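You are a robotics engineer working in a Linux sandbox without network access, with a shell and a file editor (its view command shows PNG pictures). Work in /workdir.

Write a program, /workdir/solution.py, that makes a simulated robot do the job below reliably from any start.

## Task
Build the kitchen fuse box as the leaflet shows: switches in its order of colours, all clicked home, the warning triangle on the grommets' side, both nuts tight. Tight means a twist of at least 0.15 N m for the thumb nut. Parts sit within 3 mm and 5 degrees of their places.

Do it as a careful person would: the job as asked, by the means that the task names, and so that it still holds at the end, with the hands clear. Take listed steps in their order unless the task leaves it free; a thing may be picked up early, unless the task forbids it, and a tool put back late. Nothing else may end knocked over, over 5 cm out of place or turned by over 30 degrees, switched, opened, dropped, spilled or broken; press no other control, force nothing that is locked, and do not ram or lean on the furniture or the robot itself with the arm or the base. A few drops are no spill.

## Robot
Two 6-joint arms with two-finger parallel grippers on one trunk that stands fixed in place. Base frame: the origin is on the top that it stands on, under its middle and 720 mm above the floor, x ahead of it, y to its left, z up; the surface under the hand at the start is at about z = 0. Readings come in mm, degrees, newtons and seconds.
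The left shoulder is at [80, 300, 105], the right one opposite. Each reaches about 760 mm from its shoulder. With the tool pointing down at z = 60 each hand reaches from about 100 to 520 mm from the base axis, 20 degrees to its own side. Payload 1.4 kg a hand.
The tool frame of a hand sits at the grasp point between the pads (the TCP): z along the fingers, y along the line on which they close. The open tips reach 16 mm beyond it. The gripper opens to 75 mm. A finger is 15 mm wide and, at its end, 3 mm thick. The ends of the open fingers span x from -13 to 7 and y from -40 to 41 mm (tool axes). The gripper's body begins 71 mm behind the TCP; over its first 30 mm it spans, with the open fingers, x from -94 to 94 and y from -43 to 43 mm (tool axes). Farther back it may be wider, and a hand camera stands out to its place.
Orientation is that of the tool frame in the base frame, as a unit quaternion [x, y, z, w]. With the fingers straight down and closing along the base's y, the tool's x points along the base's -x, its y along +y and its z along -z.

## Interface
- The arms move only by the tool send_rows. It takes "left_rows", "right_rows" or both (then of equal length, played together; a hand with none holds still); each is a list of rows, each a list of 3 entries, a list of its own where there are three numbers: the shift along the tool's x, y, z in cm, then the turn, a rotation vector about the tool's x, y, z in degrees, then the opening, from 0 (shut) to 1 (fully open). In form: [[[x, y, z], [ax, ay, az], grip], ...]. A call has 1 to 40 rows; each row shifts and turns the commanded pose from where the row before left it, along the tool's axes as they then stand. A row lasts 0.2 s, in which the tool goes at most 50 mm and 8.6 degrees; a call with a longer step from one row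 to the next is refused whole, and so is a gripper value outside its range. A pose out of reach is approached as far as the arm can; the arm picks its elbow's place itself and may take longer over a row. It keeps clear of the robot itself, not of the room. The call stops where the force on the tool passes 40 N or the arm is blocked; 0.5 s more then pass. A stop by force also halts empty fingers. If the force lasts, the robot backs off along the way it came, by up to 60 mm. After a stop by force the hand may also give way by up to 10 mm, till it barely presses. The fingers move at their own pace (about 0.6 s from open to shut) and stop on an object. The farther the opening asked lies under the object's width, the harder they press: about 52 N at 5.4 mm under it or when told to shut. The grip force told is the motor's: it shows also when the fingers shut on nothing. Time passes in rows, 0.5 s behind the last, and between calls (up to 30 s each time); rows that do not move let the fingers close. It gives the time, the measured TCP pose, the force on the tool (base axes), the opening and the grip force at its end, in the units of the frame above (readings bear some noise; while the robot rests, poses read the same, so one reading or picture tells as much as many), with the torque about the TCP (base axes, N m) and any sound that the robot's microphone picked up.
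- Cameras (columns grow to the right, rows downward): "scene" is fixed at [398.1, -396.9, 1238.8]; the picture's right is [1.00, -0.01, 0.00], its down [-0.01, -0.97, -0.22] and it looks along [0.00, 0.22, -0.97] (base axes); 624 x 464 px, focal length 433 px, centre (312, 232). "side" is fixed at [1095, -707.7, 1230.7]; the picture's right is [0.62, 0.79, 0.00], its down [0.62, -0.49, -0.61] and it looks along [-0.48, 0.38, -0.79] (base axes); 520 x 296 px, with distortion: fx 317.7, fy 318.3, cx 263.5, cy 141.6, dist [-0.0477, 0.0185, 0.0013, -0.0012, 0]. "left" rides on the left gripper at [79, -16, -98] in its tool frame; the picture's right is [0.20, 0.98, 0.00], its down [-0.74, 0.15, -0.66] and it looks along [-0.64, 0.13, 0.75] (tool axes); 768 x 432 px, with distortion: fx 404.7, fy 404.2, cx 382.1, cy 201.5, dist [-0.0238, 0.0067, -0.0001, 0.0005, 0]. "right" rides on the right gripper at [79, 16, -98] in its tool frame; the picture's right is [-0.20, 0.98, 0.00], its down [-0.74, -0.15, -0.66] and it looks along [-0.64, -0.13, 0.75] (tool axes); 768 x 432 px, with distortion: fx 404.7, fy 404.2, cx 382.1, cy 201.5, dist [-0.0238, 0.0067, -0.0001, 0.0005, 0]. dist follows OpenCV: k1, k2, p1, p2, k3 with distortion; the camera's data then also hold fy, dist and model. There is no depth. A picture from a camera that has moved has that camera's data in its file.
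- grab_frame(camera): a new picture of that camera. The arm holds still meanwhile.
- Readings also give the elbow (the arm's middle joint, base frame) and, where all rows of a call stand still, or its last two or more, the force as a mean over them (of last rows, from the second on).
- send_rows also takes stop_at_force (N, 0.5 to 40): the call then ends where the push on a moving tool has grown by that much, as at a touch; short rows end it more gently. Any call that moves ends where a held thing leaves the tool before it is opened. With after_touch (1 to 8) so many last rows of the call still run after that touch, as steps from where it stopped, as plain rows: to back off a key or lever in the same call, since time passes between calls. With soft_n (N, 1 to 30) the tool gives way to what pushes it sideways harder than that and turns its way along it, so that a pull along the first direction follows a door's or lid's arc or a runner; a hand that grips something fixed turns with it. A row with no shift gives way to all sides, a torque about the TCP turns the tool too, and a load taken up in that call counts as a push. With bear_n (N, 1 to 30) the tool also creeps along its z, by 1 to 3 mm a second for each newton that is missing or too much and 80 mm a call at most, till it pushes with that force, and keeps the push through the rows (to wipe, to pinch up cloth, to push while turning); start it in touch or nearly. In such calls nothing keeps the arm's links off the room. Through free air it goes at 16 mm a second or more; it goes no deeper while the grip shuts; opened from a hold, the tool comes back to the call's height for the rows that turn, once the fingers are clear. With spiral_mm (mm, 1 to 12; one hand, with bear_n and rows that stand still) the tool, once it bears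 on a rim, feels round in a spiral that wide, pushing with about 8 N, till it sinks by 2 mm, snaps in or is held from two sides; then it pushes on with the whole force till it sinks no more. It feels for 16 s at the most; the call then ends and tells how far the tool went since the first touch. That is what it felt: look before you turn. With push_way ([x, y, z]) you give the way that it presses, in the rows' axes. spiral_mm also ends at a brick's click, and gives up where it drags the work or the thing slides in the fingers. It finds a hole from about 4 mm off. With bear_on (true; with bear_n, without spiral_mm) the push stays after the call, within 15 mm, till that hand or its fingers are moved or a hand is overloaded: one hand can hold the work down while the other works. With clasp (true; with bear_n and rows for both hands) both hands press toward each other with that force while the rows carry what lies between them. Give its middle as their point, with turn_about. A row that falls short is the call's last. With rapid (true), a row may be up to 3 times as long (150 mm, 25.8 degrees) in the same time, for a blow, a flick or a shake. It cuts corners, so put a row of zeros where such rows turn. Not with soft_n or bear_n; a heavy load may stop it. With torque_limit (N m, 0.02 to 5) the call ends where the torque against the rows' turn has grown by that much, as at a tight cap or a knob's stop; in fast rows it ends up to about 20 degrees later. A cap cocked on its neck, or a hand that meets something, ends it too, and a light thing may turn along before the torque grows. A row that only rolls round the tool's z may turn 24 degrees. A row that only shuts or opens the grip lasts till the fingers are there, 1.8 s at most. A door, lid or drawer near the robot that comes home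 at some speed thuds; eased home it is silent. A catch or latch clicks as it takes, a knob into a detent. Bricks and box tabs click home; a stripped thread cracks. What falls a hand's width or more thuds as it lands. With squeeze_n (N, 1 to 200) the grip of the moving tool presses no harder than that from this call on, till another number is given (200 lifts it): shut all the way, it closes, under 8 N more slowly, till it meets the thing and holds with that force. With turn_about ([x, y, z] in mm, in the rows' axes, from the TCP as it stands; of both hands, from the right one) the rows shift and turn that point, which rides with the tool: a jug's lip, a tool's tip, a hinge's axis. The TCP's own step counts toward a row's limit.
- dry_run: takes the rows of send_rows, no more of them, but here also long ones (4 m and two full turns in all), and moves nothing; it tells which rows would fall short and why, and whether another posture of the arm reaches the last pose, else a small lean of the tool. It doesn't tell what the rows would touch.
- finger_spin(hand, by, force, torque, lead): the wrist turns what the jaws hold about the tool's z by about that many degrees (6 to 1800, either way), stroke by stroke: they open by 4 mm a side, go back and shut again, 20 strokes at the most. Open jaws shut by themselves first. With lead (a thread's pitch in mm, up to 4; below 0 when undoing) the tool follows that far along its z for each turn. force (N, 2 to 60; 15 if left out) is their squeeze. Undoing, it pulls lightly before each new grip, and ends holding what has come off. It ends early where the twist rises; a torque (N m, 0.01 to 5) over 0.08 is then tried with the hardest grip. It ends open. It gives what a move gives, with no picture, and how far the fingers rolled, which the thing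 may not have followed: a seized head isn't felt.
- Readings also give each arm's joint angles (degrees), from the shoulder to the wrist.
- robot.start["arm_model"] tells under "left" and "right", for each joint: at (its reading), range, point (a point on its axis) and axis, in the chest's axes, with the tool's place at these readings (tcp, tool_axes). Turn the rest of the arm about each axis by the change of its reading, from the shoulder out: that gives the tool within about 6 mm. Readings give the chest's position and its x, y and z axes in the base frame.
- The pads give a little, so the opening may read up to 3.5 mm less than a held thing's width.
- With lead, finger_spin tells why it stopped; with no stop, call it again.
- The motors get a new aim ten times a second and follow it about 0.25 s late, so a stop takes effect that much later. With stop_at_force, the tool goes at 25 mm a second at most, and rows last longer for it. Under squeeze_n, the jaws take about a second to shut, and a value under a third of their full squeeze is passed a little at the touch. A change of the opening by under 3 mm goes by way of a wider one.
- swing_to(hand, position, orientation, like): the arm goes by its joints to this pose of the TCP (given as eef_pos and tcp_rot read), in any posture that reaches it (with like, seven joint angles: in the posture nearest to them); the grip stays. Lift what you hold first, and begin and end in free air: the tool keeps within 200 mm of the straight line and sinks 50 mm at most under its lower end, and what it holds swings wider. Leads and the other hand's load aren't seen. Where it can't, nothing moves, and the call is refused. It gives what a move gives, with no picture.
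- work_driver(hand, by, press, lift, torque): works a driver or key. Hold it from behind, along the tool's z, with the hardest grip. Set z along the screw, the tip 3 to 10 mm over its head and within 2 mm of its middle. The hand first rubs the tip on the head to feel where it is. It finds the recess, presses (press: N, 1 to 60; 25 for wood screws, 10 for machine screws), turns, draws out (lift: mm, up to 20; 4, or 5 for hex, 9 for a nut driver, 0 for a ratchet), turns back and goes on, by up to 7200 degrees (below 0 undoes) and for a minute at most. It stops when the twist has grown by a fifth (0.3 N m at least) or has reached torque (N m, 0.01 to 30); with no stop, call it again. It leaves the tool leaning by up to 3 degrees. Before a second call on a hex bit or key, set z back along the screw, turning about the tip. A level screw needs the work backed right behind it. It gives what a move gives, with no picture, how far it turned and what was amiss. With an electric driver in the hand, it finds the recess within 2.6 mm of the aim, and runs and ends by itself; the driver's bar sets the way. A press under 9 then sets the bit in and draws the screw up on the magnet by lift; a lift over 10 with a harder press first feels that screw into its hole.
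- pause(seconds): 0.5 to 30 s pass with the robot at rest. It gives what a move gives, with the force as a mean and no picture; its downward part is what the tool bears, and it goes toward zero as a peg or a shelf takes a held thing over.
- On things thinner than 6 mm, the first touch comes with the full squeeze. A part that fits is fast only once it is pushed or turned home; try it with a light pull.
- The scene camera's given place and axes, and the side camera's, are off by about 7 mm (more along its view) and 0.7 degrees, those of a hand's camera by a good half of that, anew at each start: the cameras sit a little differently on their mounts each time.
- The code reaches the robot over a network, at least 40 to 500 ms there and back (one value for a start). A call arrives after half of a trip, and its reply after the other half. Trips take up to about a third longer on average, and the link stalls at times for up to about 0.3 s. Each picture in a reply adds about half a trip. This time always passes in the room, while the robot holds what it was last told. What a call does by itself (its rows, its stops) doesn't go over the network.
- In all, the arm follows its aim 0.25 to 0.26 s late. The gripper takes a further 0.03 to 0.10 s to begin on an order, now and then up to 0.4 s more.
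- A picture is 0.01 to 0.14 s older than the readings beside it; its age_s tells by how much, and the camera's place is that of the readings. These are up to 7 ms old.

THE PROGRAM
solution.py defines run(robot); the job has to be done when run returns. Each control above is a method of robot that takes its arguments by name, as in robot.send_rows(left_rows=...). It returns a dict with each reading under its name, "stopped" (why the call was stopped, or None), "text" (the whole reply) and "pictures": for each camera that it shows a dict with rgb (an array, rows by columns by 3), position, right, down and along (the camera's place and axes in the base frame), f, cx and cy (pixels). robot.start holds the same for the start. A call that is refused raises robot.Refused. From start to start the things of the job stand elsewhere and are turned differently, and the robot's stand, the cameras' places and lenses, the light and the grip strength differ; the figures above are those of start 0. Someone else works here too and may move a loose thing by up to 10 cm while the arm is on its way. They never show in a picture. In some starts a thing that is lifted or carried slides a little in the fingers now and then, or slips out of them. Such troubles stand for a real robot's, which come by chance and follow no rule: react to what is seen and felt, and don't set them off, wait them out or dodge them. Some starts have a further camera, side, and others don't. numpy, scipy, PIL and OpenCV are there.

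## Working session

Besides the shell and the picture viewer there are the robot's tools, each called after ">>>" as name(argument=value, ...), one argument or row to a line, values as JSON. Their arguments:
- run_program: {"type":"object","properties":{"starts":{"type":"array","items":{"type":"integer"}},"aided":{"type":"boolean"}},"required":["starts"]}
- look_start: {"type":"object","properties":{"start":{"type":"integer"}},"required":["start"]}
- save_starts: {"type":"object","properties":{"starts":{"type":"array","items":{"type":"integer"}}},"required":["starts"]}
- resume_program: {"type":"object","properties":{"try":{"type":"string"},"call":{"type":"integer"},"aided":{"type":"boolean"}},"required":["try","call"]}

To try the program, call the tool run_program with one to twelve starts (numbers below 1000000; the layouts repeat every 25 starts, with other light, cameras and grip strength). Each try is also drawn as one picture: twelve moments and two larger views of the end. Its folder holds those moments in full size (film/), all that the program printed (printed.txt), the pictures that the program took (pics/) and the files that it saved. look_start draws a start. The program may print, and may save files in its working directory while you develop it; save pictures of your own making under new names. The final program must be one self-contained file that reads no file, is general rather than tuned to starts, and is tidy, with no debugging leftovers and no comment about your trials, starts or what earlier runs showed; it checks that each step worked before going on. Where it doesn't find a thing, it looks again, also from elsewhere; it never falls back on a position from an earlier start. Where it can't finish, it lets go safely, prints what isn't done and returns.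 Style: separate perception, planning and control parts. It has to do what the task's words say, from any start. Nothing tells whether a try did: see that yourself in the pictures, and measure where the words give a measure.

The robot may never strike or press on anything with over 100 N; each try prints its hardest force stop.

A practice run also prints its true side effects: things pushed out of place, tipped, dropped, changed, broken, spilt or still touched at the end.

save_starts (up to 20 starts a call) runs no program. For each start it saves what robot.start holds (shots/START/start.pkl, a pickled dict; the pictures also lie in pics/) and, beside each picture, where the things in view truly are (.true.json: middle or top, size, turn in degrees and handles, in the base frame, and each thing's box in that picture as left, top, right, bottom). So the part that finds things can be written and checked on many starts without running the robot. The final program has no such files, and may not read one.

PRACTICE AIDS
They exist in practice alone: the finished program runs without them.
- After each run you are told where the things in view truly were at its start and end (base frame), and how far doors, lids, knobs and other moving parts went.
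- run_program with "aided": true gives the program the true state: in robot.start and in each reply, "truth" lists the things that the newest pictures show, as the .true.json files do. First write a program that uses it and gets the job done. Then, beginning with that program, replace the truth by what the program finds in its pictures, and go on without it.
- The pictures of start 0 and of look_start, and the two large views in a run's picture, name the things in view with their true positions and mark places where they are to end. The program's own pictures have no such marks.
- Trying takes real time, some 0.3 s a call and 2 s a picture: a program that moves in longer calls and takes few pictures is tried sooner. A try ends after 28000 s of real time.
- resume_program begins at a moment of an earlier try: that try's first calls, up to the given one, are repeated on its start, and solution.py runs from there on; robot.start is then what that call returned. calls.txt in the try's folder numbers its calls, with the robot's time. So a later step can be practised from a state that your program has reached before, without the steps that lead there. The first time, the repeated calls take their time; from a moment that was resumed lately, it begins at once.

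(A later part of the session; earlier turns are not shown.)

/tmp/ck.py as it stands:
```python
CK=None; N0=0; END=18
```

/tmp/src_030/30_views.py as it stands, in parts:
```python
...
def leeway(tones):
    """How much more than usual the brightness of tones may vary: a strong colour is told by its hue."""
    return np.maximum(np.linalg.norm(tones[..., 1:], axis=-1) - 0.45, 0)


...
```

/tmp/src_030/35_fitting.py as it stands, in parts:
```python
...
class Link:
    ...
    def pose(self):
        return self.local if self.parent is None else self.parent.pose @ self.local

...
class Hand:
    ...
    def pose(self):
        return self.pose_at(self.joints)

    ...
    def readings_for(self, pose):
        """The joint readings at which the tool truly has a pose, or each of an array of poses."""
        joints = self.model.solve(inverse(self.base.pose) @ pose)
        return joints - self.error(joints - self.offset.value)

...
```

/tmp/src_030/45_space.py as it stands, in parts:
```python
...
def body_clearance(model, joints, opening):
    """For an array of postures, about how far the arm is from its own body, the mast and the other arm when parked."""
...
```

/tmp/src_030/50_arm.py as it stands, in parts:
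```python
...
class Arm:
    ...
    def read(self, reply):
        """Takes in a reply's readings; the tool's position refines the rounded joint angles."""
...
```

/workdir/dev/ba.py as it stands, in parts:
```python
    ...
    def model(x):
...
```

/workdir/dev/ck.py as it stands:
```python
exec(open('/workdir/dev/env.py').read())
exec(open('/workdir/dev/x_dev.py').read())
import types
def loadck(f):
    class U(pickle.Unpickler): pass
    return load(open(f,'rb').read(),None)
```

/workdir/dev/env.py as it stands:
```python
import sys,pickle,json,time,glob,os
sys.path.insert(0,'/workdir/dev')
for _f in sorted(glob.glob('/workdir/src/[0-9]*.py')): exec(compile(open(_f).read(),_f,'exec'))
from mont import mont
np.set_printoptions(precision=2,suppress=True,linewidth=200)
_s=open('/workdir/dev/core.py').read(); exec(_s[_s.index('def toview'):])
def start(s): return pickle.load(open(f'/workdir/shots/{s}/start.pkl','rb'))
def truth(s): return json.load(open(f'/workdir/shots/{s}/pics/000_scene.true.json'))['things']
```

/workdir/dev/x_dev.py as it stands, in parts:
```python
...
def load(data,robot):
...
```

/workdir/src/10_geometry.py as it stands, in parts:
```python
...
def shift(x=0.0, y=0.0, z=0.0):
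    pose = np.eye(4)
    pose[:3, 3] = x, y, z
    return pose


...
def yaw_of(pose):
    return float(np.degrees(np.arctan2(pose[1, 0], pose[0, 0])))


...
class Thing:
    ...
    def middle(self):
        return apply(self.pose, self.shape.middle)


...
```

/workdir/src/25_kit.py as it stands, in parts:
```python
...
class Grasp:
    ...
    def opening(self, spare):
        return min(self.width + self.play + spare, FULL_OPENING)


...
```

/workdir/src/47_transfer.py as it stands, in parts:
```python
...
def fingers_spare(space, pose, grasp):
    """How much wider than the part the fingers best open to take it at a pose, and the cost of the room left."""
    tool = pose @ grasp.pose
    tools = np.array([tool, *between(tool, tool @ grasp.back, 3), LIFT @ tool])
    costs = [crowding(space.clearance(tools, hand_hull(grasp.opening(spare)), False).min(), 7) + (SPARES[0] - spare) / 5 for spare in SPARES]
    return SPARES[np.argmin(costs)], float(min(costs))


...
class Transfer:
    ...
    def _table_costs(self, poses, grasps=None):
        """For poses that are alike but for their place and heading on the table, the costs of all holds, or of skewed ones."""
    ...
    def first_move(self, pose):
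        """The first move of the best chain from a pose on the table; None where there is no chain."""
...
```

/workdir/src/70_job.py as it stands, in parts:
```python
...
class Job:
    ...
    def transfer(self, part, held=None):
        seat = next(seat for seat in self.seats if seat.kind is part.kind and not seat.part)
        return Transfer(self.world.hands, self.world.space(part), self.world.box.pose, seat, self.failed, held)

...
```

```bash
cd /workdir; export OMP_NUM_THREADS=1 OPENBLAS_NUM_THREADS=1; ls runs/030_start16/*.bin runs/029_start5/*.bin; cat > /tmp/t1.py <<'EOF'
exec(open('/workdir/dev/ck.py').read())
import glob
def show(m):
    if not m: return None
    g=m.grasp; return f"{m.hand.side} {m.way} cost {m.cost:.1f} play {g.play} slant {g.slant:.0f} width {g.width} at {g.pose[:3,3]} target {m.target[:3,3].round()}"
for f,name,at in ((glob.glob('/workdir/runs/030_start16/ck_0_*.bin')[0],'blue neutral',None),(glob.glob('/workdir/runs/029_start5/ck_1_*.bin')[0],'green earth',(38,-137))):
    job=loadck(f); w=job.world; p=[p for p in w.parts if p.kind.name.startswith(name)][0]
    print(p.middle,yaw_of(p.pose),p.pose[2,:3])
    if at: p.local=shift(*(np.array(at)-p.middle[:2]))@p.local
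    t0=time.time(); m=job.transfer(p).first_move(p.pose); print(name,show(m),f'{time.time()-t0:.1f}s')
job=loadck('/tmp/030_start15.bin'); w=job.world
for name in ('purple','blue br','orange'):
    p=[p for p in w.parts if p.kind.name.startswith(name)][0]
    t0=time.time(); m=job.transfer(p).first_move(p.pose); print(name,show(m),f'{time.time()-t0:.1f}s')
job=loadck('/tmp/029_start20.bin'); w=job.world
for name in ('yellow',):
    p=[p for p in w.parts if p.kind.name.startswith(name)][0]
    t0=time.time(); m=job.transfer(p).first_move(p.pose); print(name,show(m),f'{time.time()-t0:.1f}s')
EOF
python /tmp/t1.py; grep -n "ADD green earth\|FORGET green earth\|Trying" runs/029_start5/trace.txt | head -20
```

```text
runs/029_start5/ck_0_154.bin
runs/029_start5/ck_1_223.bin
runs/030_start16/ck_0_79.bin
[133.7  259.34  11.59] 84.61975426624704 [-0. -0.  1.]
blue neutral None 3.8s
[ 129.56 -145.86   11.52] 107.31557494769284 [-0. -0.  1.]
green earth right seat cost 13.0 play 6.0 slant 19 width 14 at [-17.88  -2.98  22.9 ] target [55. 64. 16.] 1.8s
purple left place cost 9.5 play 0.0 slant 66 width 45 at [-13.01   0.    67.68] target [190.  40.   0.] 9.8s
blue br left place cost 13.1 play 0.0 slant 114 width 45 at [13.01 -0.   58.32] target [140.  40.   9.] 8.5s
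orange right place cost 17.7 play 0.0 slant 90 width 45 at [-14.   0.  68.] target [ 340. -520.    9.] 10.4s
yellow left seat cost 0.4 play 0.0 slant 0 width 45 at [ 2.5  0.  74.5] target [45.  0. 19.] 0.6s
40:    [71 t=235] ADD green earth bar [ 129. -147.   11.] [0. 0. 1.] 1.04 est-true [ 4.7  1.3 -0.8] yaw 0.6 tilt 0
43:    [74 t=247] FORGET green earth bar [ 129. -146.   11.] 1.10
44:    [74 t=247] ADD green earth bar [ 131. -146.   11.] [0. 0. 1.] 1.21 est-true [ 6.7  1.9 -0.9] yaw -0.5 tilt 0
133:    [229 t=732] FORGET green earth bar [ 128. -146.   11.] 1.25
134:    [229 t=732] ADD green earth bar [  41. -134.   11.] [0. 0. 1.] 1.33 est-true [ 3.4  3.2 -0.9] yaw -0.6 tilt 0
135:Trying again, as the green earth bar is not seen where it was.
136:Trying again, as there is no way to take the green earth bar.
137:Trying again, as there is no way to take the green earth bar.
138:Trying again, as there is no way to take the green earth bar.
139:Trying again, as there is no way to take the green earth bar.
140:Trying again, as there is no way to take the green earth bar.
141:Trying again, as there is no way to take the green earth bar.
142:Trying again, as there is no way to take the green earth bar.
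143:Trying again, as there is no way to take the green earth bar.
144:Trying again, as there is no way to take the green earth bar.
145:Trying again, as there is no way to take the green earth bar.
146:Trying again, as there is no way to take the green earth bar.
147:Trying again, as there is no way to take the green earth bar.
148:Trying again, as there is no way to take the green earth bar.
```

```bash
cd /workdir; export OMP_NUM_THREADS=1 OPENBLAS_NUM_THREADS=1; sed -n 46,125p src/45_space.py; grep -n "blue neutral\|Trying\|Stopped" runs/030_start16/trace.txt | head -30; ls runs/030_start16 | head -20
```

```text
                     for joint, shares in ((1, (0.5, 0.75, 1)), (2, (0.2, 0.4, 0.6, 0.8, 1))) for share in shares], -2)


def from_rod(centres, start, end):
    along = (end - start)[..., None, :]
    share = np.clip(((centres - start[..., None, :]) * along).sum(-1) / (along ** 2).sum(-1), 0, 1)
    return np.linalg.norm(centres - start[..., None, :] - share[..., None] * along, axis=-1)


def body_clearance(model, joints, opening):
    """For an array of postures, about how far the arm is from its own body, the mast and the other arm when parked."""
    tool, points, _ = model.chain(joints)
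    # A ball is x, y, z, radius and the share of the opening by which it moves along y.
    pairs = [(1, 10, 6, 12, 0.5), (-10, 2, -44, 26, 0.5), (-8, 43, -55, 30, 0), (-66, 40, -64, 34, 0)]
    balls = np.array([(x, side * y, z, radius, side * share) for x, y, z, radius, share in pairs for side in (-1, 1)]
                     + [(-37, 0, -123, 38, 0), (81, 17 if model.side == 'right' else -17, -110, 27, 0)])
    centres = apply(tool, balls[:, :3]) + (np.reshape(opening, (-1, 1)) * balls[:, 4])[..., None] * tool[:, None, :3, 1]
    plates = [np.linalg.norm(np.maximum(np.abs(centres - model.base * [1, side, 1] + [3, 0, 0]) - [32, 104, 54], 0), axis=-1) for side in (1, -1)]
    own = plates + [from_rod(centres, np.array([0, 0, -50.0]), np.array([0, 0, 45.0])) - 45,
                    np.linalg.norm(centres - points[:, 1:2], axis=-1) - 40, from_rod(centres, points[:, 1], points[:, 2]) - 28]
    centres, radii = np.concatenate([centres, points[:, 4:], link_centres(points)], 1), np.r_[balls[:, 3], 45, 45, LINK_RADII]
    other = model.chain(PARKED)[1] * [1, -1, 1]
    foreign = [np.linalg.norm(centres[..., :2], axis=-1) - 20] + [from_rod(centres, *other[i:i + 2]) - 60 for i in (1, 2)]
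    return np.minimum((np.min(own, 0) - balls[:, 3]).min(1), (np.min(foreign, 0) - radii).min(1))


def strain(hand, poses, opening):
    """For an array of tool poses, a cost that grows near the joints' limits and the robot's body; inf beyond them."""
    joints = hand.readings_for(poses)
    leeway = hand.model.leeway(joints)
    cost = np.full(leeway.shape, np.inf)
    reached = (leeway > 2.5) & (joints[..., 2] > 14)
    body = body_clearance(hand.model, joints[reached], np.broadcast_to(opening, cost.shape)[reached])
    stretch = np.maximum(45 - joints[reached][:, 2], 0) / 20
    cost[reached] = np.where(body > 8, (np.maximum(9 - leeway[reached], 0) / 4) ** 2 + (np.maximum(24 - body, 0) / 8) ** 2 + stretch, np.inf)
    return cost


def swept(hand, a, b):
    """How far the hand and its load move between postures, roughly."""
    first, second = hand.model.forward(a), hand.model.forward(b)
    return np.linalg.norm(first[..., :3, 3] - second[..., :3, 3], axis=-1) + 1.5 * np.abs(a - b).max(-1)


def leaned(hand, pose, limit=45, leeway=4):
    """The posture for a pose, with the fingers leaning outward about the tool's point as little as reach demands."""
    axis = np.cross(unit((pose[:3, 3] - hand.model.base) * [1, 1, 0]), [0, 0, 1])
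    joints = hand.readings_for(np.array([about(pose[:3, 3], turn(axis, angle)) @ pose for angle in np.linspace(0, limit, 16)]))
    reached = np.flatnonzero(hand.model.leeway(joints) > leeway)
    return joints[reached[0]] if len(reached) else None


def stepping_stones(hand, start, goal, spare, seed):
    """Postures above both ends of a path and high over the table, and a number of spare ones at random."""
    stones = []
    for joints in (start, goal):
        pose = hand.pose_at(joints)
        inward = unit((hand.model.base - pose[:3, 3]) * [1, 1, 0])
        for rise, back in ((15, 0), (35, 0), (65, 0), (100, 0), (135, 0), (35, 40), (80, 70), (120, 120), (70, -50)):
            stones.append(leaned(hand, shift(*(inward * back + [0, 0, rise])) @ pose))
        stones.append(leaned(hand, pose @ shift(z=-45)))
    for share, middle in itertools.product((0, 0.5, 1), ([-15, 98, 72, 90], [-5, 75, 72, 90], [10, 62, 72, 90])):
        ends = start + share * (goal - start)
        stones.append(np.r_[ends[0], middle, ends[5]])
    stones = np.array([stone for stone in stones if stone is not None])
    random = np.random.default_rng(seed)
    pool = np.vstack([stones, start, goal])
    extra = pool[random.integers(len(pool), size=spare)] + random.normal(size=(spare, 6)) * [8, 8, 8, 10, 10, 20]
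    stones = np.vstack([stones, extra])
    return stones[hand.model.leeway(stones) > 3]


def find_path(hand, space, balls, opening, goal):
    """Postures, one for each row of a call, that take the hand and its load to a goal; None where none is found.

    The path keeps a margin that grows with the distance from its ends, and it is slower where room is scarce.
    """
    def room(joints):
        links = link_centres(hand.model.chain(joints)[1]).swapaxes(1, 2)
        return np.min([space.clearance(hand.pose_at(joints), balls), space.room(links, LINK_RADII),
3:  [32 t=77] survey 36 ['blue neutral bar', 'green earth bar', 'cable grommet', 'red main switch', 'surge protector base']
18:    [50 t=177] ADD blue neutral bar [132. 258.  11.] [0. 0. 1.] 1.28 est-true [-6.6 -1.8 -0.8] yaw 0.2 tilt 0
47:  PART blue neutral bar [134. 259.  12.] 1.33 True est-true [-5.3 -0.7 -0.4] yaw 0.6 tilt 0
57:[79 t=314] === seat 0 blue neutral bar wall 1048 robot 238
58:Trying again, as there is no way to take the blue neutral bar.
59:Trying again, as there is no way to take the blue neutral bar.
60:Trying again, as there is no way to take the blue neutral bar.
61:Trying again, as there is no way to take the blue neutral bar.
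62:Trying again, as there is no way to take the blue neutral bar.
63:Trying again, as there is no way to take the blue neutral bar.
64:Trying again, as there is no way to take the blue neutral bar.
65:Trying again, as there is no way to take the blue neutral bar.
66:Trying again, as there is no way to take the blue neutral bar.
67:Trying again, as there is no way to take the blue neutral bar.
68:Trying again, as there is no way to take the blue neutral bar.
69:Trying again, as there is no way to take the blue neutral bar.
70:Trying again, as there is no way to take the blue neutral bar.
71:Trying again, as there is no way to take the blue neutral bar.
72:Stopped, as the blue neutral bar could not be fitted.
73:Not done: blue neutral bar, green earth bar, cable grommet, cable grommet, red main switch, surge protector base, black leakage switch, purple breaker, blue breaker, yellow breaker, orange breaker, green breaker, busbar comb, surge cartridge, fuse box cover, thumb nut, thumb nut, clear window.
calls.txt
ck_0_79.bin
film
film.png
log.pkl
pics
printed.txt
solution.py
trace.txt
```

```bash
cd /workdir; export OMP_NUM_THREADS=1 OPENBLAS_NUM_THREADS=1; cat > /tmp/t2.py <<'EOF'
exec(open('/workdir/dev/ck.py').read())
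import glob
job=loadck(glob.glob('/workdir/runs/030_start16/ck_0_*.bin')[0]); w=job.world; p=[p for p in w.parts if p.kind.name.startswith('blue neutral')][0]
T=job.transfer(p); 
c=T._table_costs(p.pose[None])[0]
for (h,g),x in zip(T.holds,c):
    tool=p.pose@g.pose
    if tool[2,2]>-0.3: continue
    j=h.readings_for(tool[None]); lee=h.model.leeway(j)[0]
    if lee>0: print(h.side,g.width,f'slant {g.slant:.0f}',tool[:3,2].round(1),'cost',x.round(1),'lee',lee.round(1),j[0].round(),'body',body_clearance(h.model,j,np.array([g.opening(13)])).round(),'fs',fingers_spare(T.space,p.pose,g))
for q in w.parts:
    if np.linalg.norm(q.middle-p.middle)<200: print(q.kind.name,q.middle.round())
print(w.box.middle)
EOF
python /tmp/t2.py; grep -i "blue neutral" runs/030_start16/printed.txt | head; ls shots/16/pics; python - <<'EOF'
import json,glob
for f in glob.glob('/workdir/shots/16/pics/*scene*.true.json'):
    d=json.load(open(f)); d=d if isinstance(d,list) else d.get('things',d)
    for t in d: print(t['name'],t.get('centre'),t.get('yaw'))
EOF
```

```text
left 14 slant 0 [ 0. -0. -1.] cost inf lee 18.7 [ -3. -45. 155.  69.  91.  83.] body [-30.] fs (13, inf)
left 14 slant 11 [ 0.   0.2 -1. ] cost inf lee 11.6 [ 20. -44. 154.  72. 101. 106.] body [-40.] fs (13, inf)
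left 14 slant 11 [-0.  -0.2 -1. ] cost inf lee 18.9 [-24. -38. 156.  67.  81.  62.] body [-27.] fs (13, inf)
left 14 slant 22 [-0.  -0.4 -0.9] cost inf lee 19.1 [-37. -26. 156.  65.  75.  47.] body [-25.] fs (13, inf)
left 14 slant 33 [-0.1 -0.5 -0.8] cost inf lee 20.4 [-46. -11. 155.  63.  72.  36.] body [-19.] fs (13, 1.5149600471245783)
left 14 slant 45 [-0.1 -0.7 -0.7] cost inf lee 23.1 [-52.   5. 152.  61.  69.  27.] body [-19.] fs (13, inf)
left 14 slant 55 [-0.1 -0.8 -0.6] cost inf lee 26.2 [-54.  19. 149.  61.  67.  21.] body [-19.] fs (13, inf)
left 14 slant 66 [-0.1 -0.9 -0.4] cost inf lee 25.1 [-56.  34. 145.  63.  66.  15.] body [-20.] fs (13, inf)
left 14 slant 0 [ 0. -0. -1.] cost inf lee 22.5 [ 47. -36. 152.  63.  89. -46.] body [-23.] fs (13, 0.0)
left 14 slant 11 [-0.  -0.2 -1. ] cost inf lee 20.9 [ 31. -45. 154.  65.  80. -62.] body [-30.] fs (13, 2.2134523715358227)
left 14 slant 11 [ 0.   0.2 -1. ] cost inf lee 25.0 [ 58. -24. 150.  62.  96. -36.] body [-14.] fs (13, 0.0)
left 14 slant 22 [-0.  -0.4 -0.9] cost inf lee 18.5 [  9. -46. 155.  70.  68. -85.] body [-32.] fs (13, inf)
left 14 slant 22 [ 0.   0.4 -0.9] cost inf lee 25.7 [ 65. -11. 147.  62. 100. -28.] body [-15.] fs (13, 0.0)
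left 14 slant 33 [-0.1 -0.5 -0.8] cost inf lee 7.2 [ -14.  -38.  155.   75.   60. -111.] body [-30.] fs (13, inf)
left 14 slant 33 [ 0.1  0.5 -0.8] cost inf lee 24.3 [ 69.   2. 143.  64. 103. -22.] body [-23.] fs (13, 2.3239428456704108)
left 14 slant 45 [ 0.1  0.7 -0.7] cost inf lee 21.6 [ 72.  16. 139.  66. 106. -16.] body [-30.] fs (13, inf)
left 14 slant 55 [ 0.1  0.8 -0.6] cost inf lee 18.7 [ 74.  27. 135.  69. 107. -12.] body [-30.] fs (13, inf)
left 14 slant 66 [ 0.1  0.9 -0.4] cost inf lee 14.8 [ 75.  39. 130.  73. 108.  -8.] body [-30.] fs (13, inf)
left 14 slant 0 [ 0. -0. -1.] cost inf lee 18.5 [ 10. -45. 155.  69.  90.  96.] body [-40.] fs (13, inf)
left 14 slant 11 [-0.  -0.2 -1. ] cost inf lee 17.8 [-12. -42. 157.  68.  80.  74.] body [-28.] fs (13, inf)
left 14 slant 22 [-0.  -0.4 -0.9] cost inf lee 16.9 [-29. -31. 158.  65.  73.  56.] body [-18.] fs (13, inf)
left 14 slant 33 [-0.1 -0.5 -0.8] cost inf lee 17.3 [-40. -16. 158.  62.  69.  42.] body [-19.] fs (13, inf)
left 14 slant 45 [-0.1 -0.7 -0.7] cost inf lee 19.2 [-47.   2. 156.  60.  66.  31.] body [-21.] fs (13, inf)
left 14 slant 0 [ 0. -0. -1.] cost inf lee 24.3 [ 54. -32. 151.  60.  89. -40.] body [-10.] fs (13, 0.0)
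left 14 slant 11 [-0.  -0.2 -1. ] cost inf lee 21.6 [ 41. -42. 153.  61.  80. -52.] body [-19.] fs (13, 0.0)
left 14 slant 11 [ 0.   0.2 -1. ] cost inf lee 27.5 [ 63. -20. 147.  60.  95. -31.] body [-9.] fs (13, 0.0)
left 14 slant 22 [-0.  -0.4 -0.9] cost inf lee 19.9 [ 22. -47. 155.  65.  69. -70.] body [-24.] fs (13, inf)
left 14 slant 22 [ 0.   0.4 -0.9] cost inf lee 26.0 [ 68.  -7. 143.  62.  99. -25.] body [-15.] fs (13, 0.030364433659848818)
left 14 slant 33 [-0.1 -0.5 -0.8] cost inf lee 17.1 [ -1. -43. 156.  71.  58. -96.] body [-24.] fs (13, inf)
left 14 slant 33 [ 0.1  0.5 -0.8] cost inf lee 23.5 [ 72.   5. 139.  65. 102. -19.] body [-22.] fs (13, 0.3043589846487038)
left 14 slant 45 [ 0.1  0.7 -0.7] cost inf lee 19.7 [ 74.  19. 134.  68. 104. -15.] body [-26.] fs (13, inf)
left 14 slant 0 [ 0. -0. -1.] cost inf lee 20.1 [-16. -43. 155.  68.  91.  70.] body [-32.] fs (13, inf)
left 14 slant 11 [ 0.   0.2 -1. ] cost inf lee 17.1 [  7. -46. 154.  71. 101.  93.] body [-31.] fs (13, inf)
left 14 slant 11 [-0.  -0.2 -1. ] cost inf lee 20.4 [-33. -34. 155.  66.  83.  53.] body [-30.] fs (13, inf)
left 14 slant 22 [ 0.   0.4 -0.9] cost inf lee 1.1 [ 29. -39. 153.  75. 110. 117.] body [-36.] fs (13, inf)
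left 14 slant 22 [-0.  -0.4 -0.9] cost inf lee 21.7 [-44. -21. 153.  64.  77.  41.] body [-25.] fs (13, 0.2955216194146042)
left 14 slant 33 [-0.1 -0.5 -0.8] cost inf lee 23.9 [-51.  -7. 151.  63.  74.  32.] body [-17.] fs (13, inf)
left 14 slant 45 [-0.1 -0.7 -0.7] cost inf lee 25.2 [-55.   9. 148.  63.  71.  24.] body [-17.] fs (13, inf)
left 14 slant 0 [ 0. -0. -1.] cost inf lee 21.2 [ 39. -40. 154.  66.  89. -55.] body [-33.] fs (13, 1.5147486108542911)
left 14 slant 11 [-0.  -0.2 -1. ] cost inf lee 19.5 [ 19. -46. 154.  68.  79. -75.] body [-36.] fs (13, inf)
left 14 slant 11 [ 0.   0.2 -1. ] cost inf lee 22.6 [ 52. -29. 152.  64.  97. -41.] body [-26.] fs (13, 0.0)
left 14 slant 22 [-0.  -0.4 -0.9] cost inf lee 15.2 [ -5. -43. 154.  73.  69. -99.] body [-34.] fs (13, inf)
left 14 slant 22 [ 0.   0.4 -0.9] cost inf lee 24.9 [ 61. -16. 150.  63. 101. -32.] body [-29.] fs (13, 0.0)
left 14 slant 33 [ 0.1  0.5 -0.8] cost inf lee 24.9 [ 66.  -2. 147.  63. 105. -24.] body [-24.] fs (13, 1.7861463916304365)
left 14 slant 45 [ 0.1  0.7 -0.7] cost inf lee 23.4 [ 70.  12. 143.  65. 107. -18.] body [-29.] fs (13, inf)
left 60 slant 11 [ 0.2 -0.  -1. ] cost inf lee 6.5 [  84.  -67.  161.   81.  100. -100.] body [-41.] fs (13, inf)
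left 60 slant 22 [ 0.4 -0.  -0.9] cost inf lee 5.8 [134. -56. 164.  82. 106. -47.] body [-54.] fs (13, inf)
left 60 slant 33 [ 0.5 -0.1 -0.8] cost inf lee 8.5 [155. -35. 167.  74. 106. -25.] body [-56.] fs (13, inf)
left 60 slant 45 [ 0.7 -0.1 -0.7] cost inf lee 8.9 [164. -10. 166.  63. 105. -14.] body [-37.] fs (13, inf)
left 60 slant 55 [ 0.8 -0.1 -0.6] cost inf lee 5.8 [167.  10. 164.  56. 105.  -9.] body [-34.] fs (13, inf)
left 60 slant 66 [ 0.9 -0.1 -0.4] cost inf lee 4.2 [169.  29. 160.  52. 106.  -5.] body [-34.] fs (13, inf)
left 60 slant 0 [ 0. -0. -1.] cost inf lee 24.4 [ 19. -30. 151.  59.  90.  15.] body [-12.] fs (13, inf)
left 60 slant 11 [ 0.2 -0.  -1. ] cost inf lee 20.1 [ 24. -45. 155.  59.  93.  20.] body [-7.] fs (13, inf)
left 60 slant 11 [-0.2  0.  -1. ] cost inf lee 27.8 [ 16. -16. 146.  60.  88.  12.] body [-6.] fs (13, inf)
left 60 slant 22 [ 0.4 -0.  -0.9] cost inf lee 16.6 [ 34. -61. 158.  62. 100.  28.] body [-10.] fs (13, inf)
left 60 slant 22 [-0.4  0.  -0.9] cost inf lee 25.2 [ 15.  -2. 140.  63.  87.  10.] body [4.] fs (13, inf)
left 60 slant 33 [ 0.5 -0.1 -0.8] cost inf lee 14.3 [ 58. -73. 161.  69. 115.  50.] body [-27.] fs (13, inf)
left 60 slant 33 [-0.5  0.1 -0.8] cost 2.2 lee 21.6 [ 14.  11. 135.  66.  86.   8.] body [13.] fs (13, inf)
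left 60 slant 45 [-0.7  0.1 -0.7] cost inf lee 16.7 [ 13.  24. 129.  71.  85.   7.] body [24.] fs (13, inf)
left 60 slant 55 [-0.8  0.1 -0.6] cost inf lee 12.4 [ 13.  34. 124.  76.  85.   6.] body [30.] fs (13, inf)
left 60 slant 66 [-0.9  0.1 -0.4] cost inf lee 7.5 [ 12.  45. 120.  81.  84.   4.] body [34.] fs (13, inf)
right 14 slant 33 [ 0.1  0.5 -0.8] cost inf lee 51.5 [81. 48. 63. 37. 87. -5.] body [-41.] fs (13, 1.8512033903341725)
right 14 slant 45 [ 0.1  0.7 -0.7] cost inf lee 77.0 [80. 38. 86. 11. 86. -5.] body [-26.] fs (13, 0.0)
right 14 slant 55 [ 0.1  0.8 -0.6] cost inf lee 74.5 [ 80.  34. 101.  -9.  86.  -4.] body [-17.] fs (13, 0.03540057148177079)
right 14 slant 66 [ 0.1  0.9 -0.4] cost inf lee 56.8 [ 80.  33. 112. -31.  86.  -4.] body [-21.] fs (7, 1.5581418014794006)
right 14 slant 22 [ 0.   0.4 -0.9] cost inf lee 29.0 [81. 58. 42. 59. 87. -6.] body [-40.] fs (13, 2.665199071571602)
right 14 slant 33 [ 0.1  0.5 -0.8] cost inf lee 55.6 [80. 42. 72. 32. 87. -5.] body [-27.] fs (13, 0.0)
right 14 slant 45 [ 0.1  0.7 -0.7] cost inf lee 79.7 [80. 34. 93.  8. 86. -5.] body [-12.] fs (13, 0.0)
right 14 slant 33 [ 0.1  0.5 -0.8] cost inf lee 46.1 [81. 54. 51. 42. 87. -5.] body [-50.] fs (13, inf)
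right 14 slant 45 [ 0.1  0.7 -0.7] cost inf lee 73.8 [80. 42. 79. 14. 86. -5.] body [-40.] fs (13, 0.6478820041101782)
thumb nut [186. 115.   8.]
green earth bar [144. 414.  11.]
busbar comb [195. 361.   5.]
blue neutral bar [134. 259.  12.]
cable grommet [ 36. 126.  10.]
[324.44 220.02  50.58]
done 0 retries 14|Not done: blue neutral bar, green earth bar, cable grommet, cable grommet, red main switch, surge protector base, black leakage switch, purple breaker, blue bre|[81 t=351] wall 1695 robot 256|
000_left.json
000_left.png
000_left.true.json
000_right.json
000_right.png
000_right.true.json
000_scene.json
000_scene.png
000_scene.true.json
000_side.json
000_side.png
000_side.true.json
busbar comb [201.0, 362.0, 5.0] 179.0
cable grommet [113.0, -79.0, 10.0] -166.0
cable grommet [41.0, 128.0, 10.0] -25.0
fuse box cover [535.0, -104.0, 34.0] -23.0
red main switch [509.0, 599.0, 41.0] -89.0
surge protector base [188.0, 576.0, 29.0] 164.0
black leakage switch [375.0, 675.0, 41.0] -100.0
purple hob breaker [340.0, 500.0, 41.0] -94.0
blue oven breaker [388.0, 398.0, 41.0] -88.0
yellow socket breaker [391.0, 596.0, 41.0] -76.0
orange fridge breaker [349.0, 443.0, 41.0] -102.0
green light breaker [448.0, 551.0, 41.0] -93.0
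surge cartridge [601.0, 607.0, 12.0] 110.0
blue neutral bar [139.0, 260.0, 12.0] 84.0
green earth bar [150.0, 415.0, 12.0] 156.0
clear window [305.0, -26.0, 9.0] -73.0
```

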